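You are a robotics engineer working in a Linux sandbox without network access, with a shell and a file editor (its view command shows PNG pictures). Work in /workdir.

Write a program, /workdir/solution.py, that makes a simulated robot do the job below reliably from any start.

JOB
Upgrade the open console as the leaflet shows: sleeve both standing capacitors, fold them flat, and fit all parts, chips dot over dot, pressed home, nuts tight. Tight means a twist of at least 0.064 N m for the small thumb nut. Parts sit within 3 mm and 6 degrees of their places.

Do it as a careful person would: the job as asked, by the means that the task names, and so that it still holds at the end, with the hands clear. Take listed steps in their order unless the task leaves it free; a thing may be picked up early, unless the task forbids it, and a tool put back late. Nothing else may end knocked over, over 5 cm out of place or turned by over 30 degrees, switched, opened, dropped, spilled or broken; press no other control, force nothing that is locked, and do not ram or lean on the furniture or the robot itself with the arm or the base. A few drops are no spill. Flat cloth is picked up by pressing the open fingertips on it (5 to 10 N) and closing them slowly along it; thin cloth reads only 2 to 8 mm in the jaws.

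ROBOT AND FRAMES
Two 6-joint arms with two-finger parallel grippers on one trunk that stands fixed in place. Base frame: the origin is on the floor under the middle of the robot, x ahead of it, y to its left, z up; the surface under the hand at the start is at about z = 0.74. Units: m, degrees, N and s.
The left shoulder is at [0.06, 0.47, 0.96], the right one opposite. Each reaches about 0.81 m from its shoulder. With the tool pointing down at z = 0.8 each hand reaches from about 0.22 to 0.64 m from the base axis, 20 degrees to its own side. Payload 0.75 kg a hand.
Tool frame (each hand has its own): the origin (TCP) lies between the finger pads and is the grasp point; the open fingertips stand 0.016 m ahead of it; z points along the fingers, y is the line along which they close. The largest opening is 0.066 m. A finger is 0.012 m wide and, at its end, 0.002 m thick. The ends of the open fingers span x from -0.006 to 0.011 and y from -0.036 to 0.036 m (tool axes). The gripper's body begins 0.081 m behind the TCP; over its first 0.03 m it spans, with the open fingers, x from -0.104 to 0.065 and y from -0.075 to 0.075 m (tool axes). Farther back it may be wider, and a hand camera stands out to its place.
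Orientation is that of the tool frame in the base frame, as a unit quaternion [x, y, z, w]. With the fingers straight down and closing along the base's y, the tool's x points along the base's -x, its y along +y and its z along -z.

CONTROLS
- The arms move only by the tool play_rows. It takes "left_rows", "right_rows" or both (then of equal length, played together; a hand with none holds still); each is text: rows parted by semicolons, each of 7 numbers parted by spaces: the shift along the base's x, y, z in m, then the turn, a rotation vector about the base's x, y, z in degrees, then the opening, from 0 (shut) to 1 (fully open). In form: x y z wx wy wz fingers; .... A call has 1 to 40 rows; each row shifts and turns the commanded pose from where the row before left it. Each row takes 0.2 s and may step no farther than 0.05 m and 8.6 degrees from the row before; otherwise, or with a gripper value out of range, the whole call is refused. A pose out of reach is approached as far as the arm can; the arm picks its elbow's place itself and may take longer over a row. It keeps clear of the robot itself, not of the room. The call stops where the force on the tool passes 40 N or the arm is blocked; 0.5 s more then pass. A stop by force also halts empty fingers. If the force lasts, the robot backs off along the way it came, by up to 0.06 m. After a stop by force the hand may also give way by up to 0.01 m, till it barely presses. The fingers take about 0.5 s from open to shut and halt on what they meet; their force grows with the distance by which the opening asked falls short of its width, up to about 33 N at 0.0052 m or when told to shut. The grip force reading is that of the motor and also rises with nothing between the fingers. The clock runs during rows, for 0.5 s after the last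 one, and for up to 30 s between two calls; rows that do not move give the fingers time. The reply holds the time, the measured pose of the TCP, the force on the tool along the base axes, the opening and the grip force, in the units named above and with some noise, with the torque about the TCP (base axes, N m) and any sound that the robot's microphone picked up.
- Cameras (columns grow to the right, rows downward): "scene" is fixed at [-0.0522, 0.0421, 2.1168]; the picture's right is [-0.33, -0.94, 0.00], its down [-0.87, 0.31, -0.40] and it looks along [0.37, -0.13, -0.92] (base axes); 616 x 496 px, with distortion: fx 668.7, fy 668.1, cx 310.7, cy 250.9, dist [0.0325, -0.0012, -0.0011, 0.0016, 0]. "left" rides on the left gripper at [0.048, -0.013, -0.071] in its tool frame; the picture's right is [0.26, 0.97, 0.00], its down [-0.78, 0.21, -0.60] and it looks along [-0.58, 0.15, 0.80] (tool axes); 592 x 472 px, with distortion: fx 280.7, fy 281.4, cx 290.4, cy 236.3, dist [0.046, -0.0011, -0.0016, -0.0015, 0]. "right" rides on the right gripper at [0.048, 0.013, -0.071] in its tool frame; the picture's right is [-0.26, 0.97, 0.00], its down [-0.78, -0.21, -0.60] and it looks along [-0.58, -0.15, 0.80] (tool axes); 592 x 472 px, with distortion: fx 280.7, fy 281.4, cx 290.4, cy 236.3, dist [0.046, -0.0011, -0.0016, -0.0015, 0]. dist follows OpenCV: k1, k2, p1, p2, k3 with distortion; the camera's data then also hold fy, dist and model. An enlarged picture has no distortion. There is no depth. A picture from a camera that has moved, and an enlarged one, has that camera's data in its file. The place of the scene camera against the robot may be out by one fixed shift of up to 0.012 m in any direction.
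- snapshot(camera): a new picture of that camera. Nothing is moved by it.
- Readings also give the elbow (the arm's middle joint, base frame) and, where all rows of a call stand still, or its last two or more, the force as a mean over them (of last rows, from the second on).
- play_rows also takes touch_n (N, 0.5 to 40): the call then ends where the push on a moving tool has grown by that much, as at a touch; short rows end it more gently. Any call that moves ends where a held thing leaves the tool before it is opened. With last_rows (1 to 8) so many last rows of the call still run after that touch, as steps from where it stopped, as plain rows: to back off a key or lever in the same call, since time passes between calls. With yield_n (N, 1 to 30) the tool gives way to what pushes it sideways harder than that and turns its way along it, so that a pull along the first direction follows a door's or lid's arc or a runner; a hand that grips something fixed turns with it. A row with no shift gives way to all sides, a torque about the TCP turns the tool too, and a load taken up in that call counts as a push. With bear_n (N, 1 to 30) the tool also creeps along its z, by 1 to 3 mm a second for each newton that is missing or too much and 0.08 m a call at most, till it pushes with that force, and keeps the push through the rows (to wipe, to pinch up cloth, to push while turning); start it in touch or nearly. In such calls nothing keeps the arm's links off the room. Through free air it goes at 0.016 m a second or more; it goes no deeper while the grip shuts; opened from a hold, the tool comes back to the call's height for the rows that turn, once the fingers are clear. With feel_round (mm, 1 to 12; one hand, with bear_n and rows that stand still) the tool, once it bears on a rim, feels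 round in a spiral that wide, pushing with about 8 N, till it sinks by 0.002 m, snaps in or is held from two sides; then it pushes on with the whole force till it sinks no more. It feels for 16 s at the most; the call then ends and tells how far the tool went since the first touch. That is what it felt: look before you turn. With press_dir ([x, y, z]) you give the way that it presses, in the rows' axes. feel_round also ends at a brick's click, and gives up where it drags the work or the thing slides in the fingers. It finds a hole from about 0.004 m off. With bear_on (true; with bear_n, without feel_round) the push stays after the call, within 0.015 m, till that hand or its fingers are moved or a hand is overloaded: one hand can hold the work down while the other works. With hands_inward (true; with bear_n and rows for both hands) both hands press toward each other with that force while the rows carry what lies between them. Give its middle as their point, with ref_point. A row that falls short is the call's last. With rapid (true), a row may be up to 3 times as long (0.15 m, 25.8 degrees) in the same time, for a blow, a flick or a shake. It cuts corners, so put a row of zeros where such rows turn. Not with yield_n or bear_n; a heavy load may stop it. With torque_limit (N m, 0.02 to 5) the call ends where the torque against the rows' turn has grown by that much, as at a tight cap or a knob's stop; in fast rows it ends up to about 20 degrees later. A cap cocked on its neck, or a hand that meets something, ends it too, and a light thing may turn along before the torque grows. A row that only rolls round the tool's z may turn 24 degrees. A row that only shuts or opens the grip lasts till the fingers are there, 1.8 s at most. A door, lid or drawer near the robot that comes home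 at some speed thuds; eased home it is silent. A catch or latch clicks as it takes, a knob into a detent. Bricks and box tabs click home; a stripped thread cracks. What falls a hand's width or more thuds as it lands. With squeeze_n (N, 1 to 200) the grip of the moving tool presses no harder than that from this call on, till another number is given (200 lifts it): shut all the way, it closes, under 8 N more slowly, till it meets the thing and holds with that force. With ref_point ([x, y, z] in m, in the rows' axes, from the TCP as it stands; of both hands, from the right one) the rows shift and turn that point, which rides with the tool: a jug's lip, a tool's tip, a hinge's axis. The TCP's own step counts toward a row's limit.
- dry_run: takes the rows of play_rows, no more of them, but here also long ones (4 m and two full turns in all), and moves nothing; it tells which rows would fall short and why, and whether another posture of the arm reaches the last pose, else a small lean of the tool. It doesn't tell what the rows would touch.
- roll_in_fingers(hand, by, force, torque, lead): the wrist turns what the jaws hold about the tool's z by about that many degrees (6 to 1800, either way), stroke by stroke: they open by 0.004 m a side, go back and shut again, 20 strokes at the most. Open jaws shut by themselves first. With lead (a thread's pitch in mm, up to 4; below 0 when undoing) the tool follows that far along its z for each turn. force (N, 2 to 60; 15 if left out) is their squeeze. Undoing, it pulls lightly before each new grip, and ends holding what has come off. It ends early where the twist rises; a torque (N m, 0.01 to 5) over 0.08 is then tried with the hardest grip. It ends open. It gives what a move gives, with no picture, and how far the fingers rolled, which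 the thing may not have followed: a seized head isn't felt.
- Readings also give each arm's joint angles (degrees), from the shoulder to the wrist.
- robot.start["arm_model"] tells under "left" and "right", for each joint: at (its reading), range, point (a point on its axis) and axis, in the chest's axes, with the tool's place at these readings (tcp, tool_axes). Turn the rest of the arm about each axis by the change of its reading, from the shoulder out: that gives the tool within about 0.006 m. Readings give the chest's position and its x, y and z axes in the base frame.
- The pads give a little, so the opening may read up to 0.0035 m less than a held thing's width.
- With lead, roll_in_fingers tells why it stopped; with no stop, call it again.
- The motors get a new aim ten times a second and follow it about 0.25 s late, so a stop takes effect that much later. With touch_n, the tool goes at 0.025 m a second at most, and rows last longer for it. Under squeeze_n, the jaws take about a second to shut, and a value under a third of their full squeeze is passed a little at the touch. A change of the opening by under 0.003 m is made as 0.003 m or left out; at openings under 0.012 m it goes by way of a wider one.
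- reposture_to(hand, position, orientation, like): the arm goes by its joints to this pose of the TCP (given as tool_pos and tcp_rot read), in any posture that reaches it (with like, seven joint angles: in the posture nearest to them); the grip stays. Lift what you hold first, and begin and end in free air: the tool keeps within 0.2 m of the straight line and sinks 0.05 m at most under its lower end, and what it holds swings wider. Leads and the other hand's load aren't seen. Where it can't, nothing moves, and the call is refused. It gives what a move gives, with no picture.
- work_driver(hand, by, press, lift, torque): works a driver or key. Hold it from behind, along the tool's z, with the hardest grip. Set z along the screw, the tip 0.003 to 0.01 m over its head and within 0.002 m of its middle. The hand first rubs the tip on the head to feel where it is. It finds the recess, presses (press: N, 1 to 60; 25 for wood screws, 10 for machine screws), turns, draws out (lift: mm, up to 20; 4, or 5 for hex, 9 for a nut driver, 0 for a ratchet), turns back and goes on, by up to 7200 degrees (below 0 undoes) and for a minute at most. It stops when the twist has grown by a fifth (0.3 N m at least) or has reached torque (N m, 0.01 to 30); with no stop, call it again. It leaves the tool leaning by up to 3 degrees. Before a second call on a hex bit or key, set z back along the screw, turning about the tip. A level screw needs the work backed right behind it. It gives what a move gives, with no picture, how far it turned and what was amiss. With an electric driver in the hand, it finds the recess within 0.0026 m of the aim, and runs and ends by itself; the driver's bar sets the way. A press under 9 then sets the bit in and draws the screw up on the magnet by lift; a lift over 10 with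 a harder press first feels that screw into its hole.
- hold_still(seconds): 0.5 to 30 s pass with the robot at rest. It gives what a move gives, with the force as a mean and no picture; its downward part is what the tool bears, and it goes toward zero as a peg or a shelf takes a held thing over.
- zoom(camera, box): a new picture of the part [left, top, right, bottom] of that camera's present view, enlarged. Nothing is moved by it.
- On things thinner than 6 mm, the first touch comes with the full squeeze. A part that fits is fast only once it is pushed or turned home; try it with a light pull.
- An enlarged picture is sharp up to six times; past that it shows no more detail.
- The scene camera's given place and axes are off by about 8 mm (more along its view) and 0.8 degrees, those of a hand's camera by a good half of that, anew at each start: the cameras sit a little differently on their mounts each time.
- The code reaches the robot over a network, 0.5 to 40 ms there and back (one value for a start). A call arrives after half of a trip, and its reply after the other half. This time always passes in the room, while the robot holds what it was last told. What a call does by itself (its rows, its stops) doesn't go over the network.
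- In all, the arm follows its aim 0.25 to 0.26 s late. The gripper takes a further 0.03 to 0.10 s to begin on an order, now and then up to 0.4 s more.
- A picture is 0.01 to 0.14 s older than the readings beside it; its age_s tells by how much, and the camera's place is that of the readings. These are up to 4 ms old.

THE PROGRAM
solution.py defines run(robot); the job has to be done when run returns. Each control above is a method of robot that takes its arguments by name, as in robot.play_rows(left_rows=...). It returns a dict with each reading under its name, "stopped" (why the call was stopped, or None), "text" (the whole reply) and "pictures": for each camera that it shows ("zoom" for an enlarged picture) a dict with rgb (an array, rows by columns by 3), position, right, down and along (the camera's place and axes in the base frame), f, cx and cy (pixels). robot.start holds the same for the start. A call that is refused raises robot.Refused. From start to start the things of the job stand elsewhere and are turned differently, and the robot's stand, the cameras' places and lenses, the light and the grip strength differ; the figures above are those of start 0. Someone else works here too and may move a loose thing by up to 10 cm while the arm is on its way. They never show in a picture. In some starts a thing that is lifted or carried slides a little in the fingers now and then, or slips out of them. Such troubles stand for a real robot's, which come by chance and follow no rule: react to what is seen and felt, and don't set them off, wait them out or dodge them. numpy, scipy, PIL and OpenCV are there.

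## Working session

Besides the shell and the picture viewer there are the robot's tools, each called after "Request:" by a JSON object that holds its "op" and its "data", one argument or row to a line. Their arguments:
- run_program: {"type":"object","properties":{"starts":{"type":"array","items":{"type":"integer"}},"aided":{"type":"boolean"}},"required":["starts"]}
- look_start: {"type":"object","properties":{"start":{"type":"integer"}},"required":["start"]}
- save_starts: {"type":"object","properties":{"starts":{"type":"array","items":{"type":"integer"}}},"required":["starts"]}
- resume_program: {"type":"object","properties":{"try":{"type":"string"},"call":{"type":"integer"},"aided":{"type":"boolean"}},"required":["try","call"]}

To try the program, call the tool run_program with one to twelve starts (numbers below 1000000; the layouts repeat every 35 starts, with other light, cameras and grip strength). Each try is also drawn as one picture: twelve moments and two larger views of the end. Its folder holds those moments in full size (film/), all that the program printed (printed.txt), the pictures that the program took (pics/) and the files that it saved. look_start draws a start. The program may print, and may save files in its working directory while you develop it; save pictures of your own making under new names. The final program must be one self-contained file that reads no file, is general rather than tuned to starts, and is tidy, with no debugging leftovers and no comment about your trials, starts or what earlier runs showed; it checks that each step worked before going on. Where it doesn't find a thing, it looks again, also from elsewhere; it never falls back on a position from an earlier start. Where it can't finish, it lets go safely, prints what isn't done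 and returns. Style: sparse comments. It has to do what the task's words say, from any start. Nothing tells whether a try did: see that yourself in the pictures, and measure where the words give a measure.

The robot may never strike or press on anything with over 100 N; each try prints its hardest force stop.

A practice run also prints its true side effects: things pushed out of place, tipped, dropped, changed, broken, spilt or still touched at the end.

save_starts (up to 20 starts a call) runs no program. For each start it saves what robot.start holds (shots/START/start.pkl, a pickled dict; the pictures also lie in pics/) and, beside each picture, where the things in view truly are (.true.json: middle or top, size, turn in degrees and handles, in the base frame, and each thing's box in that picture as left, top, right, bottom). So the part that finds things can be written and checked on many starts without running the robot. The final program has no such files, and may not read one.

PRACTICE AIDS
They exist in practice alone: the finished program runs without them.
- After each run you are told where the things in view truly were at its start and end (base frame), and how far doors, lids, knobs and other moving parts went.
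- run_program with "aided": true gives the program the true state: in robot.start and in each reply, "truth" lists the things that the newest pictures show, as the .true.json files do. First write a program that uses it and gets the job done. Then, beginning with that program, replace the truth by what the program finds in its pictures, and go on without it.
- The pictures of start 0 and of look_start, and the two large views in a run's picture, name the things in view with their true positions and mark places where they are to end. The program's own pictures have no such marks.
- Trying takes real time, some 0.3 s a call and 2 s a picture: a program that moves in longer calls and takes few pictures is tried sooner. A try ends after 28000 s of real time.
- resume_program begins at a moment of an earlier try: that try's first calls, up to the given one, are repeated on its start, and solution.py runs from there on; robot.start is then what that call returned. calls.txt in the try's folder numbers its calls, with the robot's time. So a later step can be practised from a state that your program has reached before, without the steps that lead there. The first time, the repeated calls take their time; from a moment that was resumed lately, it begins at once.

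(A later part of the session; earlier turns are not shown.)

```bash
cd /workdir; cat src/h_plan.py src/i_hands.py
```

```text
from g_sight import *


# ---------------------------------------------------------------- choosing how to hold a part

TIP_CORNERS = np.array([[x, y, TIP] for x in (-2, 8.8) for y in (0, 2)])
HAND_OUTLINE = np.concatenate([corners((-38, -75, -111), (38, 75, -79)), corners((-106, -24, -140), (-45, 24, -93)),
                               corners((38, -28, -95), (62, 28, -66)), corners((-42, -42, -240), (42, 42, -130))])
MARGINS = ((5.0, 0.0), (3.0, 0.25), (1.6, 0.7))


class NoHold(Trouble):
    """The fingers have no room at a part."""


def hand_cost(arm, tools, terrain, gap, rise=30.0, lean_cost=0.7):
    """How awkward each tool pose is, coming down from above; infinite where it can't be done."""
    cost = np.full(len(tools), np.inf)
    lean = np.arccos(np.clip(-tools[:, 2, 2], -1, 1))
    k = np.flatnonzero(lean < 72 * DEG)
    q, raised = arm.solve(tools[k]), arm.solve(shift(0, 0, rise) @ tools[k])
    fine = arm.reaches(q, 0.5 * DEG) & arm.reaches(raised, 0.5 * DEG)
    k, q = k[fine], q[fine]
    fine = terrain.over(tools[k], HAND_OUTLINE, True) > 4
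    k, q = k[fine], q[fine] / DEG
    room = terrain.body_room(tools[k], gap)
    strain = (np.maximum(56 - q[:, 2], 0) / 24) ** 2 + (np.maximum(np.abs(q[:, 3]) - 50, 0) / 60) ** 2
    strain += 3 * np.maximum(0.17 - unit(tools[k, :3, :3] @ (arm.mount[:3, 3] - TIP_MIDDLE))[:, 2], 0)
    strain += (np.maximum(32 - q[:, 4], 0) / 18) ** 2 + (np.maximum(np.abs(q[:, 5]) - 120, 0) / 80) ** 2
    cost[k] = np.where(room > 4, strain + lean_cost * (lean[k] / (45 * DEG)) ** 2 + 3 / np.maximum(room, 1), np.inf)
    return cost


class Chances:
    """The cost of each hold on a part at one pose, and which of its like poses and which opening that takes."""

    def __init__(self, arm, kind, M, terrain, seat=False, floor=None, lean_cost=0.7):
        G, poor, grips = kind.holds()
        widths = np.array([g.width for g in grips])
        likes = M @ kind.likes[::1 if floor is None or not kind.round else 2]
        self.pose, self.likes = M, likes
        self.cost = np.full(poor.shape, np.inf)
        self.like, self.margin = np.zeros(poor.shape, int), np.zeros(poor.shape)
        for width in np.unique(widths):
            ways = np.flatnonzero((widths == width) & [g.fits or not seat for g in grips])
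            tools = (likes[:, None] @ G[ways, 4]).reshape(-1, 4, 4)
            coarse = hand_cost(arm, tools, terrain, min(width + 10, JAWS), lean_cost=lean_cost)
            coarse = (coarse + 3 * np.abs(tools[:, 2, 1]) * kind.round).reshape(len(likes), -1)
            for rank in np.argsort(coarse, 0)[:1 if floor is not None else 10]:
                use = np.isfinite(coarse[rank, np.arange(len(ways))])
                if use.any():
                    self._weigh(ways[use], rank[use], coarse[rank[use], np.flatnonzero(use)], G, width, terrain, floor)

    def _weigh(self, ways, like, coarse, G, width, terrain, floor):
        tools = (self.likes[like][:, None] @ G[ways]).reshape(-1, 4, 4)
        if floor is not None:
            tips = np.concatenate(both_fingers(TIP_CORNERS, width + 10))
            rooms = [np.min(tools[:, 2, :3] @ tips.T, 1) + tools[:, 2, 3] - floor]
        else:
            swept = [terrain.tip_room(tools, min(width + 2 * m, JAWS)) for m in (0, 1.6, 3.2, 5, 6.6)]
            rooms = [np.min(swept[:n], 0) for n in (5, 4, 3)]
        for room, (margin, extra) in zip(rooms, MARGINS):
            cost = np.where(room > -0.2, extra + 0.3 / (np.maximum(room, 0) + 0.7), np.inf).reshape(len(ways), -1)
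            cost = cost + coarse[:, None]
            better = cost < self.cost[ways]
            for mine, new in ((self.cost, cost), (self.like, like[:, None]), (self.margin, margin)):
                mine[ways] = np.where(better, new, mine[ways])


class Move:
    """One hold on a part, from where it lies to its seat or to a free spot."""

    def __init__(self, arm, kind, start, end, index, final):
        G, _, grips = kind.holds()
        self.arm, self.hold, self.final = arm, G[index], final
        self.axis, self.width = grips[index[0]].axis, grips[index[0]].width
        self.like = inv(start.pose) @ start.likes[start.like[index]]
        self.target = end.likes[end.like[index]]
        self.openings = [min(self.width + 2 * c.margin[index], JAWS) for c in (start, end)]


def free_spots(terrain, mat, radius):
    """Level places with nothing near, and their heights."""
    grid = np.stack(np.meshgrid(np.arange(200, 640, 2.0), np.arange(-520, 440, 2.0), indexing='ij'), -1)
    height = terrain.height(grid)
    on_table = grid[..., 0] > mat[0, 3] - 186
    room = np.max([2 * cv2.distanceTransform(((height == z) & on_table).astype(np.uint8), cv2.DIST_L2, 5)
                   for z in (FLOOR, TABLE)], 0)
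    spots = []
    for wish in ((330, 0), (340, 130), (340, -140), (400, 230), (400, -260)):
        cost = norm(grid - wish) + 25 * (height == TABLE) + 4 * np.maximum(radius + 22 - room, 0)
        i, j = np.unravel_index(np.argmin(np.where(room > radius + 7, cost, np.inf)), cost.shape)
        if room[i, j] > radius + 7 and all(norm(grid[i, j] - s[:2]) > 30 for s in spots):
            spots.append(np.r_[grid[i, j], height[i, j]])
    return spots


def resting_places(bench, kind, terrain, headings=12):
    return [(pose(rot(EZ, turn * 2 * np.pi / headings), spot) @ rest, spot[2]) for spot in free_spots(terrain, bench.mat, kind.radius)
            for rest in kind.rests for turn in range(1 if kind.round and abs(rest[2, 2]) > 0.9 else headings)]


def place_for_load(bench, arm):
    """A pose on a free spot at which the part can be let go as it is held."""
    kind, terrain = arm.load.kind, bench.terrain()
    targets = [M @ like for M, _ in resting_places(bench, kind, terrain, 24) for like in kind.likes]
    odd, R = len(targets), (arm.tool @ arm.held)[:3, :3]
    targets += [pose(R, spot - R @ kind.middle * [1, 1, 0] - EZ * np.min(kind.outer @ R[2]))
                for spot in free_spots(terrain, bench.mat, kind.radius)]
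    targets = np.reshape(targets, (-1, 4, 4))
    tools = targets @ inv(arm.held)
    cost = hand_cost(arm, tools, terrain, arm.gap + 8) + norm(tools[:, :3, 3] - arm.tips) / 500 - 0.3 * targets[:, 2, 2]
    cost[odd:] += 4
    near = np.argsort(cost)[:300]
    cost = cost[near] + np.maximum(-terrain.tip_room(tools[near], arm.gap + 8), 0)
    if not np.isfinite(cost.min(initial=np.inf)):
        raise Trouble(f'no place for the {kind.name}')
    return targets[near[np.argmin(cost)]]


def plan(bench, part, seat, barred=()):
    """The first move of the cheapest way to the seat; with no seat, to a free spot, and chips face up."""
    kind, terrain = part.kind, bench.terrain([part])
    lean_cost = 2.0 if kind is NUT else 0.7
    G, poor, _ = kind.holds()
    starts = [Chances(arm, kind, part.pose, terrain) for arm in bench.arms]
    for start, arm in zip(starts, bench.arms):
        for side, tool in barred:
            near = np.einsum('ij,...ij', tool[:3, :3], start.likes[start.like][..., :3, :3] @ G[..., :3, :3]) > 2.9
            start.cost = start.cost + 1.5 * near * (side == arm.side)
    ends = [] if seat is None else [Chances(arm, kind, seat, terrain, True, lean_cost=lean_cost) for arm in bench.arms]
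    choices = [(starts[a].cost + poor + end.cost, a, end, True) for a, end in enumerate(ends)]
    if min([c[0].min() for c in choices], default=np.inf) > 4.0:
        places = resting_places(bench, kind, bench.terrain() if seat is None and kind not in CHIPS else terrain)
        stages = [[Chances(arm, kind, M, terrain, floor=floor) for arm in bench.arms] for M, floor in places]
        costs = np.array([[c.cost for c in stage] for stage in stages]).reshape(-1, 2, *poor.shape)
        direct = np.array([end.cost for end in ends]) if ends else np.inf
        left = np.array([0 if seat is None and (kind not in (*CHIPS, CARD) or M[2, 2] > 0.9) else np.inf for M, _ in places])
        for _ in range(3):
            onward = np.minimum(direct, np.min(costs + left[:, None, None, None], 0, initial=np.inf))
            left = np.minimum(left, 1.2 + np.min(costs + poor + onward, (1, 2, 3)))
        choices += [(starts[a].cost + poor + stage[a].cost + rest, a, stage[a], False)
                    for stage, rest in zip(stages, left) for a in (0, 1)]
    cost, a, end, final = min(choices, key=lambda c: c[0].min(), default=(np.array(np.inf), 0, None, False))
    if not np.isfinite(cost.min()):
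        raise NoHold(f'no way to hold the {kind.name}')
    index = np.unravel_index(np.argmin(cost), cost.shape)
    spy.log('plan', kind.name, bench.arms[a].side, 'final' if final else 'stage', cost.min(), starts[a].cost[index], poor[index], end.cost[index], 'tip', apply(G[index], TIP_MIDDLE), 'z', G[index][:3, 2], 'y', G[index][:3, 1])  #dev
    return Move(bench.arms[a], kind, starts[a], end, index, final)
from h_plan import *


# ---------------------------------------------------------------- picking and placing

def about_tips(M):
    return shift(TIP_MIDDLE) @ M @ shift(-TIP_MIDDLE)


SLIDES = [about_tips(pose(rot(EY, turn * DEG), (x, 0, z))) for turn in (-20, -10, 0, 10, 20) for x in (-3, 0, 3) for z in (-3, 0, 3, 6)]


def leans(part):
    ups = np.array([(rest @ like)[2, :3] for rest in part.kind.rests for like in part.kind.likes])
    return part.kind in (CARD, JACK) or angle(ups, part.pose[2, :3]).min() > 4 * DEG


def turn_between(kind, A, B):
    return min(apart(A @ like, B)[1] for like in kind.likes)


def same(a, b):
    return a.kind is b.kind and norm(a.middle - b.middle) < 2 and turn_between(a.kind, a.pose, b.pose) < 12 * DEG


def descend(arm, M, rises, tolerance=0.7):
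    """Comes down to M by way of the given heights, trimming the aim at each; returns the last miss."""
    for rise in rises:
        goal = shift(0, 0, rise) @ M
        for _ in range(3):
            arm.line(goal, learn=0.0)
            miss = arm.tips - apply(goal, TIP_MIDDLE)
            spy.log('descend', rise, miss)  #dev
            if norm(miss[:2]) < tolerance + 0.12 * max(rise, 0) or rise < 2:
                break
        if rise > 2:
            arm.correct(0.55, rest=0)
    return miss


def feel_in(arm, tool_at, start, rest, sways=2):
    """Lowers the tool till it bears, and feels round if that is above rest; tool_at gives its pose for a height."""
    def height():
        return arm.tips[2] - apply(tool_at(0), TIP_MIDDLE)[2]

    descend(arm, tool_at(start - 2.5), (2.5,), 0.2)
    aim, pushed, tries = start, 0.0, 0
    while height() > rest - 4 and aim > rest - 12:
        before = height()
        if pushed < 3.8:
            step = 2 if before > start - 8 or before < rest + 4 or pushed else 4
            aim -= step
            arm.line(tool_at(aim), learn=None if pushed or before < rest + 3 else 0.0)
            fall = before - height()
            pushed = 0.0 if fall > 0.6 * step and (not pushed or fall > 2) else max(pushed + step - fall, 0)
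            spy.log('feel', aim, arm.tips - apply(tool_at(0), TIP_MIDDLE), pushed, arm.force[2])  #dev
        elif before < rest + 1.4 or tries == sways:
            break
        else:
            tries += 1
            arm.correct(1.0, height=0)
            arm.sway(1 + tries)
            pushed = max(pushed - before + height(), 0)
            spy.log('sway', tries, aim, arm.tips - apply(tool_at(0), TIP_MIDDLE))  #dev
    return height()


def see_held(arm):
    """Measures how the load sits in the fingers, also where it has slid."""
    kind = arm.load.kind
    view = arm.look_at(apply(arm.tool @ arm.held, kind.middle), 2 * kind.radius + 16)
    shape, matcher = kind.shape, Matcher(view, 0.35 * view.f / 90)

    def fitted(held, anchor, loose):
        prior = carried(stiffness((loose, 0.3, 0.8 * loose), (1, 4 * loose, 1.5)), shift(-TIP_MIDDLE) @ anchor)
        M = matcher.match(shape, arm.tool @ held, 2, False)[1]
        return fit_edges(shape, view, M, 0.8 * view.f / 90, prior, arm.tool @ anchor)

    if arm.lost_load:
        raise Trouble(f'the {kind.name} has slipped out')
    fit = fitted(arm.held, arm.taken, 1)
    if fit.score < 0.8:
        slid = max((S @ arm.held for S in SLIDES), key=lambda held: matcher.match(shape, arm.tool @ held, 2, False)[0])
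        other = fitted(slid, slid, 2)
        ranges = [norm(apply(f.pose, kind.middle) - view.camera[:3, 3]) for f in (fit, other)]
        if other.score > max(fit.score + 0.06 + 0.025 * np.ptp(ranges), 0.4):
            spy.log('slid', fit.score, other.score, untwist(shift(-TIP_MIDDLE) @ inv(arm.tool) @ other.pose @ inv(arm.taken) @ shift(TIP_MIDDLE)) / [1, 1, 1, DEG, DEG, DEG])  #dev
            fit, arm.taken = other, inv(arm.tool) @ other.pose
    spy.log('held', fit.score, fit.seen, untwist(shift(-TIP_MIDDLE) @ inv(arm.tool) @ fit.pose @ inv(arm.taken) @ shift(TIP_MIDDLE)) / [1, 1, 1, DEG, DEG, DEG], arm.gap); spy.show(view, 'held', (shape, fit.pose))  #dev
    if fit.score > 0.35:
        arm.held = inv(arm.tool) @ fit.pose
    return fit


class Hands(Eyes):
    """Takes loose parts up and puts them down; doubted is a part that has to be looked at again."""

    def __init__(self, robot):
        super().__init__(robot)
        self.barred, self.doubted = [], None

    def confirm(self, arm, part):
        """Makes sure from close by that a part lies as it is thought to."""
        kind, point, tilt = part.kind, self.ground(part.middle), 4 if leans(part) else 1.2
        view = arm.look_at(part.middle, 2 * kind.radius + 44)
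        fit = track(kind.shape, view, part.pose, 9, about_middle(kind, part.pose, (6, 6, 1.2), (tilt, tilt, 4)), (-6, 0, 6), grain=0.4)
        sight = Sight(self, view, point)
        own = sight.judge(kind, fit)
        rivals = [p for p in sight.parts(self.kinds(), point, 12, self.terrain(bare=True)) if overlap(p, own) > 0.3 and not same(p, own)]
        beaten = any(p.worth > 1.15 * own.worth + 20 for p in rivals) or mark_shows(view, kind, fit.pose) is False
        spy.log('confirm', kind.name, fit.score, untwist(inv(part.pose) @ fit.pose) / [1, 1, 1, DEG, DEG, DEG], 'own', own.worth, own.likeness, [(p.kind.name, round(p.worth)) for p in rivals], beaten); spy.show(view, 'confirm', (kind.shape, fit.pose))  #dev
        if (own.likeness < 0.1 and fit.score < 0.62) or (beaten and part.studied < 2):
            raise Trouble(f'the {kind.name} does not lie as it seemed to')
        part.pose = fit.pose

    def pick(self, part, move):
        arm, kind = move.arm, part.kind
        self.clear_for(arm)
        self.doubted, part.pose = part, part.pose @ move.like
        arm.opening = min(move.width + 26, JAWS)
        travel(arm, arm.solve(shift(0, 0, 30) @ part.pose @ move.hold), self.terrain())
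        self.confirm(arm, part)
        rise = np.clip(part.top + 7 - apply(part.pose @ move.hold, TIP_MIDDLE)[2], 9, 24)
        arm.line(shift(0, 0, rise) @ part.pose @ move.hold)
        view = arm.look_at(part.middle, 2 * kind.radius + 10)
        fit = track(kind.shape, view, part.pose, 3, about_middle(kind, part.pose, (2, 2, 0.8), (1, 1, 2)), grain=0.4)
        spy.log('refit', kind.name, fit.score, untwist(inv(part.pose) @ fit.pose) / [1, 1, 1, DEG, DEG, DEG]); spy.show(view, 'refit', (kind.shape, fit.pose))  #dev
        if fit.score < 0.2 and part.studied < 2:
            raise Trouble(f'the {kind.name} has gone')
        part.pose, arm.opening = fit.pose, move.openings[0]
        grasp = part.pose @ move.hold
        self.barred.append((arm.side, grasp))
        room = self.terrain([part]).tip_room(grasp[None], arm.opening)[0]
        depth = -max(room, 0) - 1.5 if room < 1.3 else 0
        miss = descend(arm, grasp, (rise - 3, 3, depth), 0.25 * (arm.opening - move.width))
        if miss[2] > 1.2 - depth:
            arm.line(shift(0, 0, depth - min(miss[2], 3)) @ grasp, learn=None)
        spy.log('at grasp', room, arm.tips - apply(grasp, TIP_MIDDLE))  #dev
        arm.grip(0, kind.squeeze, 5)
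        held = inv(arm.tool) @ part.pose
        middle, across = apply(held, kind.middle), held[:3, move.axis] * np.sign(held[1, move.axis])
        arm.held = arm.taken = shift(middle * [1, 0, 1]) @ pose(swing(across, EY)) @ shift(-middle) @ held
        spy.log('gripped', arm.gap, move.width, arm.reply[arm.side + '_gripper_force'])  #dev
        if abs(arm.gap - move.width + 0.4) > 2.6:
            if arm.gap < 1.5 and sum(apart(tool, grasp)[0] < 30 for _, tool in self.barred) > 1:
                self.phantoms.append(part)
            arm.grip(move.openings[0])
            raise Trouble(f'the {kind.name} was not caught')
        arm.load, arm.slipped, self.doubted = part, False, None
        self.forget(part)
        arm.rise(28)

    def hover(self, arm, M):
        """Carries the load to a pose in the air and sees how it sits in the fingers."""
        kind = arm.load.kind
        travel(arm, arm.solve(M @ inv(arm.held)), self.terrain(), apply(arm.held, lattice(kind.outer.min(0), kind.outer.max(0), 12)))
        return see_held(arm)

    def let_go(self, arm, opening):
        part, arm.load = arm.load, None
        if part not in self.fitted:
            part.pose, self.doubted = arm.tool @ arm.held, part
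        arm.grip(opening, rest=4)
        arm.rise(np.clip(part.top + 15 - arm.tips[2], 18, 36))
        arm.grip(opening + 22)
        return part

    def set_down(self, arm, target, opening):
        self.hover(arm, shift(0, 0, 24) @ target)
        descend(arm, target @ inv(arm.held), (10, 3, -1.5), 2)
        part = self.let_go(arm, opening)
        sure = part.kind not in CHIPS or part.dotted
        laid = Part(part.kind, shift((part.middle - apply(target, part.kind.middle)) * [1, 1, 0]) @ target, part.worth, part.worth / (0.6 if sure else 0.3))
        laid.dotted, self.doubted = part.dotted, None
        self.clues = [c for c in self.clues if overlap(c, laid) < 0.2] + [laid]
        self.sort_clues()

    def move_aside(self, part):
        move = plan(self, part, None, self.barred)
        self.pick(part, move)
        self.set_down(move.arm, move.target, move.openings[1])

    def hand_at(self, point, across, tilts=range(-32, 33, 8), gap=0.0):
        """The arm and the pose that best bring the fingertips to a point, closing along a level line."""
        R = np.array([rot(np.cross(across, EZ), tilt * DEG) @ rot(across, lean * DEG) @ np.c_[np.cross(EZ, y), y, -EZ]
                      for y in (across, -across) for tilt in tilts for lean in range(-40, 41, 8)])
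        tools, land = poses(R, point - R @ TIP_MIDDLE), self.terrain()
        costs = np.array([hand_cost(arm, tools, land, gap, lean_cost=1.5) + 0.1 * effort(np.nan_to_num(arm.solve(tools)), arm.goal)
                          for arm in self.arms])
        if not np.isfinite(costs.min()):
            raise Trouble('out of reach')
        side, k = np.unravel_index(np.argmin(costs), costs.shape)
        self.clear_for(self.arms[side])
        return self.arms[side], tools[k]

    def recover(self):
        """Brings the hands up and empty after a mishap, and looks at what it may have changed."""
        jolted = any(arm.adrift for arm in self.arms)
        for arm in self.arms:
            if arm.lost_load:
                self.doubted, arm.load = Part(arm.load.kind, arm.tool @ arm.held), None
                self.sort_clues()
            if self.terrain().tip_room(arm.tool[None], arm.gap, True)[0] < 24 + 20 * bool(arm.load):
                arm.grip(0 if arm.load else arm.gap + 4)
                arm.rise(36)
        if jolted:
            self.check_console()
        for arm in self.arms:
            if arm.load:
                self.clear_for(arm)
                self.set_down(arm, place_for_load(self, arm), arm.gap + 8)
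        part, self.doubted = self.doubted, None
        if part:
            self.recheck(part)
```

```bash
cd /workdir; cat src/j_job.py
```

```text
from i_hands import *


# ---------------------------------------------------------------- the job

# Heights over its seat: where a part first meets the console, where it stops unforced, and below which it is in.
ENTRIES = {SLEEVE: (30, 0, 12), SPACER: (19, 0, 9), CARD: (9, 1, 3.2), NUT: (6, 4, 5.4), LID: (9, 1, 4.5), SINK: (17, 0, 6),
           JACK: (7, 1, 3.5), GUIDE: (15, 0, 7), **dict.fromkeys(CHIPS, (4, 1, 3.1))}
SNAPPING = (*CHIPS, CARD, LID, JACK)
RESTS_ON = {CARD: SPACER, NUT: CARD, GRAPHICS: CARD}
STROKE, NUT_RUN, TIGHT = 150 * DEG, 1600 * DEG, 0.13
PATIENCE = 4000
PATIENCE = 2900  #dev


def sits(kind, M, seat):
    """Whether a part at M is in its seat, if not yet home."""
    off = apply(M, kind.middle) - apply(seat, kind.middle)
    aside, above = {SLEEVE: (4.5, 5), NUT: (2.2, 6.5)}.get(kind, (2.2, 2.8))
    return norm(off[:2]) < aside and off[2] < above and turn_between(kind, M, seat) < (20 if kind.round else 8) * DEG


class Job(Hands):
    def __init__(self, robot):
        super().__init__(robot)
        self.seated, self.troubled, self.searches, self.station = {}, False, 0, None

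    def locate(self, kind):
        """The likeliest loose part of a kind; if there is none, searches once more and returns None."""
        for _ in range(8):
            part = max((p for p in self.loose if p.kind is kind), key=lambda p: p.likeness, default=None)
            if part is None:
                break
            unsure = kind in CHIPS and part.pose[2, 2] > 0.7 and not part.dotted
            if part.studied > 1 or (part.likeness > (0.55, 0.3)[part.studied] and not unsure):
                return part
            self.study(part)
        self.searches += 1
        card = next((p for p in self.loose if p.kind is CARD), None)
        if self.searches > 7:
            raise Hopeless(f'no {kind.name} was found')
        if self.searches == 2 and card:
            place = card.middle
            self.move_aside(card)
            self.scan([place], 220, 70)
        else:
            self.phantoms = self.phantoms if self.searches < 5 else []
            self.search(kind, self.searches - 1 - bool(card and self.searches > 2))

    def make_room(self, part):
        """Looks again at a part that offers no hold, then clears its neighbours away, and at last distrusts it."""
        if part.studied < 2:
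            return self.study(part)
        for other in sorted(self.loose, key=lambda p: norm(p.middle - part.middle) - p.kind.radius):
            if other is not part and norm(other.middle - part.middle) < other.kind.radius + part.kind.radius + 14:
                with contextlib.suppress(NoHold):
                    return self.move_aside(other)
        self.phantoms.append(part)
        self.forget(part)

    def offer(self, arm, seat, aside):
        """Lines the load up over its seat and lowers it in; returns the height at which it stays."""
        kind = arm.load.kind
        entry, rest, inside = ENTRIES[kind]
        middle = apply(seat, kind.middle)

        def tool_at(height):
            return self.console @ shift(*aside, height) @ seat @ inv(arm.held)

        if self.hover(arm, self.console @ shift(0, 0, entry + 16) @ seat).score < 0.25:
            raise Trouble(f'the {kind.name} has turned in the fingers')
        for height in (entry + 9, entry + 5):
            if height < entry + 9:
                see_held(arm)
            self.aim_at(arm, middle, 130, False)
            if kind is not SLEEVE and self.terrain().tip_room(tool_at(rest)[None], arm.gap)[0] < -2.5:
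                raise Trouble(f'the {kind.name} has slid too far')
            arm.line(tool_at(height))
        left = feel_in(arm, tool_at, entry + 2.5, rest)
        spy.log('left', kind.name, left)  #dev
        if kind is NUT and left < inside + 0.5:
            # A nut that has caught the thread stays behind under a light pull.
            arm.roll(arm.solve(shift(0, 0, -3) @ arm.tool), STROKE)
            arm.grip(0, 4)
            arm.rise(14)
            arm.grip(0, kind.squeeze)
        elif left > inside or kind in SNAPPING:
            return left
        see_held(arm)
        self.aim_at(arm, middle, 130, False)
        off = apply(inv(self.console) @ arm.tool @ arm.held, kind.middle) - middle
        spy.log('seen at', off)  #dev
        return off[2] if norm(off[:2]) < (4.8 if kind.round else 2.5) else entry

    def put_in(self, arm, seat):
        """Offers the load to its seat till it goes in or stays behind there."""
        kind = arm.load.kind
        entry, _, inside = ENTRIES[kind]
        arm.heard = []
        for attempt in range(5):
            try:
                left = self.offer(arm, seat, self.random.normal(0, 0.5, 2) * (attempt > 1))
                if left < inside or (kind in SNAPPING and 'snap' in arm.heard):
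                    return
                arm.rise(max(entry + 12 - left, 8))
            except Trouble:
                if arm.lost_load and apart(arm.tool @ arm.held, self.console @ seat)[0] < entry + 26:
                    spy.log('stayed behind', kind.name, arm.gap)  #dev
                    return
                raise
        raise Trouble(f'the {kind.name} does not go in')

    def count_in(self, n, part):
        part.seat, self.seated[n] = shift(STEPS[n][1]), part
        part.pose = self.console @ part.seat
        self.fitted.append(part)

    def place(self, n):
        """Brings a part to the seat of step n, or at least a move nearer to it."""
        kind, seat = STEPS[n][0], self.console @ shift(STEPS[n][1])
        for part in self.loose:
            if part.kind is kind and sits(kind, part.pose, seat):
                spy.log('found in its seat', kind.name)  #dev
                self.count_in(n, part)
                self.phantoms.append(part)
                return self.forget(part)
        part = self.locate(kind)
        if part is None or sits(kind, part.pose, seat):
            return
        try:
            move = plan(self, part, None if kind in CHIPS and not part.dotted and part.studied < 3 else seat, self.barred)
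        except NoHold:
            spy.log('no hold', kind.name, part.middle, part.studied, part.likeness)  #dev
            return self.make_room(part)
        arm, seat = move.arm, inv(self.console) @ move.target
        self.pick(part, move)
        if not move.final:
            return self.set_down(arm, move.target, move.openings[1])
        if kind is NUT:
            q = arm.solve(move.target @ NUT.likes @ inv(arm.held))
            seat = seat @ NUT.likes[np.argmin(np.where(arm.reaches(q), np.abs(q[:, 5] + 0.85 * STROKE), 9))]
        self.put_in(arm, seat)
        try:
            if kind in SNAPPING and not arm.lost_load:
                arm.grip(0, 200)
                press(arm, (10, 18, 24))
                arm.push(3, squeeze_n=5)
        finally:
            self.count_in(n, part)
            part.fast = kind in SNAPPING and 'snap' in arm.heard
            self.let_go(arm, move.openings[1])
        if not part.fast and kind is not NUT:
            part.fast = self.in_place(n, arm) and kind not in SNAPPING

    def in_place(self, n, arm=None):
        """Tells whether the part of step n is in its seat; if not, it counts as loose again."""
        part = self.seated[n]
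        kind, middle = part.kind, apply(part.seat, part.kind.middle)
        self.fitted.remove(part)
        try:
            for attempt in range(3):
                point, size = apply(self.console, middle), kind.radius + 100
                view = arm.look_at(point, size) if arm and not attempt else self.look_down(point, 170, size, whim=0.25 * attempt)
                if view is None:
                    continue
                self.see_console(view, [(kind.shape, self.console @ part.seat)], middle)
                M = self.console @ part.seat
                fit = track(kind.shape, view, shift(0, 0, 2 * (kind is NUT)) @ M, 4, about_middle(kind, M, (3, 3, 1.2), 2), grain=0.4)
                spy.log('in place', kind.name, fit.score, apply(fit.pose, kind.middle) - apply(M, kind.middle), apart(fit.pose, M)[1] / DEG, mark_shows(view, kind, fit.pose)); spy.show(view, 'seat', (self.board(), self.console), (kind.shape, fit.pose))  #dev
                wrong_way = kind in CHIPS and mark_shows(view, kind, fit.pose) is False
                if fit.score > (0.37 if kind is SINK else 0.45) and sits(kind, fit.pose, M) and not wrong_way:
                    return True
        finally:
            self.fitted.append(part)
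        self.fitted.remove(self.seated.pop(n))
        self.recheck(Part(kind, self.console @ part.seat))
        return False

    def press_top(self, n):
        """Presses a part home with the shut fingertips."""
        part = self.seated[n]
        spot = apply(part.seat, [0, 0, part.kind.outer[:, 2].max()])
        arm, M = self.hand_at(apply(self.console, spot) + EZ, self.console[:3, int(part.kind in (LID, JACK))])
        R = M[:3, :3]
        tip = TIP_MIDDLE + 4.5 * np.clip(-R[2, 0] / 0.06, -1, 1) * EX

        def tool_at(height):
            return pose(R, apply(self.console, spot + height * EZ) - R @ tip)

        arm.opening, arm.heard = 34, []
        travel(arm, arm.solve(tool_at(24)), self.terrain())
        self.aim_at(arm, spot, 120)
        arm.grip(0, 200)
        descend(arm, tool_at(0), (10,), 1)
        feel_in(arm, tool_at, 5, 0, 0)
        press(arm, (12, 20, 27 + 3 * min(part.presses, 1)))
        part.fast, part.presses = 'snap' in arm.heard, part.presses + 1
        arm.rise(24)
        arm.grip(45)
        part.fast = part.fast or (self.in_place(n, arm) and part.presses > 2)

    def tighten(self, n):
        """Runs a nut down its stud stroke by stroke, at last slowly and with the hardest grip."""
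        nut = self.seated[n]
        foot = nut.seat[:3, 3]
        arm, M = self.hand_at(apply(self.console, foot + 5 * EZ), self.console[:3, 0])
        R = arm.tool_at(np.r_[arm.solve(M)[:5], -STROKE])[:3, :3]

        def tool_at(height):
            return pose(R, apply(self.console, foot + height * EZ) - R @ [1, 0, TIP])

        arm.opening = 26
        travel(arm, arm.solve(tool_at(28)), self.terrain())
        self.aim_at(arm, foot, 110)
        descend(arm, tool_at(5), (14,))
        strikes = 0
        try:
            while not nut.fast:
                slowly = nut.turned > NUT_RUN
                descend(arm, tool_at(5), (3, 0))
                arm.grip(0, 200 if slowly else 15, 4)
                spy.log('stroke', nut.turned / DEG, apply(inv(self.console) @ arm.tool, [0, 0, TIP]) - foot, arm.gap, 'drift', apply(self.console, foot) - apply(self.station, foot))  #dev
                if abs(arm.gap - 13) > 2.2 or nut.turned > 3 * NUT_RUN:
                    break
                back = (apply(self.station, foot) - apply(self.console, foot)) * [1, 1, 0]
                q = arm.solve(shift(back / max(norm(back) / 3, 1)) @ tool_at(5))
                for to in np.linspace(-STROKE, STROKE, 26)[1:] if slowly else [STROKE]:
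                    arm.roll(q, to, rest=3 if slowly else 1)
                    strikes = tally_twist(arm, strikes) if slowly else 0
                    if strikes > 2:
                        nut.fast = True
                        break
                nut.turned += 2 * STROKE
                if not nut.fast:
                    arm.grip(26)
                    arm.roll(arm.solve(tool_at(8)), -STROKE)
                    arm.correct(0.6)
                    view = arm.look_at(apply(self.console, foot), 100)
                    self.see_console(view, near=foot)
                    spy.show(view, 'nut', (self.board(), self.console))  #dev
        finally:
            arm.grip(24, rest=3)
        arm.rise(26)
        if not nut.fast and self.in_place(n, arm):
            nut.turned = min(nut.turned, 2 * NUT_RUN)

    def fit(self, n):
        if n not in self.seated:
            self.place(n)
        elif STEPS[n][0] is NUT:
            self.tighten(n)
        elif STEPS[n][0] in SNAPPING:
            self.press_top(n)
        else:
            part = self.seated[n]
            part.fast = self.in_place(n)
        return self.done(n)

    def fold(self, k):
        """Pushes a sleeved capacitor over along its arc with the shut fingers."""
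        sleeve = self.seated[k]

        def pivot(degrees):
            return pose(rot(EX, degrees * DEG), (*CAPACITORS[k], CAP_PIVOT))

        def tool_at(degrees, clear):
            return pose(R, apply(self.console @ pivot(degrees), [0, 4.3 + clear, 18]) - R @ TIP_MIDDLE)

        middle = apply(pivot(45), [0, 5, 18])
        arm, M = self.hand_at(apply(self.console, middle), self.console[:3, 1])
        R, arm.opening = M[:3, :3], 30
        travel(arm, arm.solve(shift(0, 0, 30) @ tool_at(0, 13)), self.terrain())
        self.aim_at(arm, middle, 130)
        arm.opening = 0
        descend(arm, tool_at(0, 13), (14, 0), 1.5)
        arm.through(arm.solve(np.array([tool_at(a, 2 - a / 45) for a in range(0, 91, 6)])), learn=None)
        arm.line(tool_at(90, -5), learn=None)
        spy.log('folded', arm.tips - apply(tool_at(90, 0), TIP_MIDDLE), arm.force, arm.heard)  #dev
        arm.line(tool_at(90, 34), learn=None)
        self.folded[k], sleeve.seat = True, pivot(90) @ shift(0, 0, 2)
        arm.grip(50)
        view = arm.look_at(apply(self.console, middle), 110)
        self.see_console(view, near=middle)
        fits = [track(SLEEVE.shape, view, self.console @ pivot(a) @ shift(0, 0, 2), 1.5, stiffness((1, 1, 2.5), 1), grain=0.4) for a in (90, 75, 60, 40, 20, 0)]
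        spy.log('fold', np.array([f.score for f in fits]), untwist(inv(self.console @ sleeve.seat) @ fits[0].pose)); spy.show(view, 'fold', (self.board(), self.console), (SLEEVE.shape, fits[0].pose))  #dev
        if fits[0].score < max(0.4, *[f.score - 0.03 for f in fits]):
            self.folded[k], sleeve.seat = False, pivot(0) @ shift(0, 0, 2)
        self.set_console(self.console, middle)
        return self.folded[k]

    def farthest_seat(self, M):
        shoulders = np.array([arm.chain.shoulder for arm in self.arms])
        return max(norm((apply(M, at) - shoulders)[:, :2]).min() + 65 * (kind is NUT) for kind, at in STEPS)

    def draw_console(self):
        """Draws the console a little nearer by its video socket where a seat is at the end of the arms' reach."""
        if self.farthest_seat(self.console) < 680:
            return True
        if self.station is None:
            steps = [shift(x, y, 0) for x in range(-32, 1, 2) for y in range(-24, 25, 2) if np.hypot(x, y) < 34.5]
            self.station = min(steps, key=lambda S: max(self.farthest_seat(S @ self.console), 672) + 0.05 * norm(S[:3, 3])) @ self.console
        way = (self.station - self.console)[:3, 3] * [1, 1, 0]
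        if norm(way) < 5:
            return True
        for part in self.loose:
            if np.any(np.all(np.abs(apply(inv(self.station) @ part.pose, part.kind.skin)[:, :2]) < [140, 96], 1)):
                self.move_aside(part)
                return False
        spot = np.array([25, -4, PCB + 1])
        arm, M = self.hand_at(apply(self.console, spot), self.console[:3, 1], (0,), 30)
        arm.opening = 30
        travel(arm, arm.solve(shift(0, 0, 30) @ M), self.terrain())
        self.aim_at(arm, spot, 130)
        M = shift(apply(self.console, spot) - apply(M, TIP_MIDDLE)) @ M
        descend(arm, M, (12, 4, -1))
        try:
            arm.grip(0, 200, 4)
            spy.log('drag', way, arm.gap, arm.tips - apply(M, TIP_MIDDLE))  #dev
            if abs(arm.gap - 19) < 3:
                arm.line(shift(way) @ M, 4, learn=None)
                spy.log('dragged', arm.tips - apply(M, TIP_MIDDLE), arm.force)  #dev
                arm.relax()
                self.set_console(shift((arm.tips - apply(M, TIP_MIDDLE)) * [1, 1, 0]) @ self.console)
        finally:
            arm.grip(30, rest=3)
        arm.rise(34)
        if self.see_console(arm.look_at(apply(self.console, spot), 130)) is None:
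            self.check_console()
        return False

    def persist(self, step, *args, attempts=18, patience=PATIENCE):
        """Repeats a step till it tells that it is done."""
        self.barred, self.searches = [], 0
        for _ in range(attempts):
            if max(arm.reply['t'] for arm in self.arms) > patience:
                break
            try:
                if self.troubled:
                    self.recover()
                self.troubled = False
                if step(*args):
                    return True
            except Exception as trouble:
                spy.log('TROUBLE', trouble) if isinstance(trouble, Trouble) else spy.crash()  #dev
                if not isinstance(trouble, Trouble) and _ > 2: self.troubled = True; break  #dev
                self.troubled = True
                if isinstance(trouble, Hopeless):
                    break
        return False

    def done(self, n):
        return n in self.seated and self.seated[n].fast

    def assemble(self):
        for n, (kind, _) in enumerate(STEPS):
            if not self.done(n) and all(self.done(m) for m, (other, _) in enumerate(STEPS) if other is RESTS_ON.get(kind)):
                self.persist(self.fit, n)
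                spy.log('STEP', n, kind.name, self.done(n))  #dev
            for k in (0, 1) if n == 1 else ():
                if self.done(k) and not self.folded[k]:
                    self.persist(self.fold, k, attempts=4)

    def work(self):
        self.prepare()
        self.survey()
        self.persist(self.draw_console, attempts=8)
        self.station = self.console
        self.assemble()
        # Nothing snaps on the heat sink and the guide, so they are checked last; what is missing gets a second turn.
        for n, (kind, _) in enumerate(STEPS):
            if kind in (SINK, GUIDE) and self.done(n):
                self.persist(self.look_over, n, attempts=2)
        self.assemble()

    def look_over(self, n):
        return n not in self.seated or self.in_place(n)

    def withdraw(self):
        for arm in self.arms:
            self.park(arm)
        return True

    def left_to_do(self):
        return ([f'fit the {kind.name}' for n, (kind, _) in enumerate(STEPS) if not self.done(n)]
                + ['fold a capacitor' for folded in self.folded if not folded])


def press(arm, forces):
    """Pushes down ever harder till something snaps home."""
    arm.goal = arm.q.copy()
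    for force in forces:
        if 'snap' not in arm.heard:
            arm.push(force)
            spy.log('press', force, arm.tips - apply(arm.tool_at(arm.goal), TIP_MIDDLE), arm.force, arm.heard)  #dev


def tally_twist(arm, strikes):
    """Adds up the evidence that a nut is tight; the torque reading is too noisy to trust once."""
    twist = arm.twist()
    if twist > TIGHT:
        twist = min(twist, arm.twist(True) + 0.02)
    if twist < 0.6 * TIGHT and strikes < 2:
        return 0
    return strikes + int(twist > TIGHT) + int(twist > 1.45 * TIGHT)


def run(robot):
    robot = spy.start(robot)  #dev
    job = Job(robot)
    try:
        job.work()
    except Exception as error:
        print('Stopped:', error)
        spy.crash()  #dev
        job.troubled = True
    job.persist(job.withdraw, attempts=4, patience=np.inf)
    undone = job.left_to_do()
    print('Not done: ' + ', '.join(undone) if undone else 'The console is upgraded.')
    spy.log('END', undone, spy.cpu())  #dev
```

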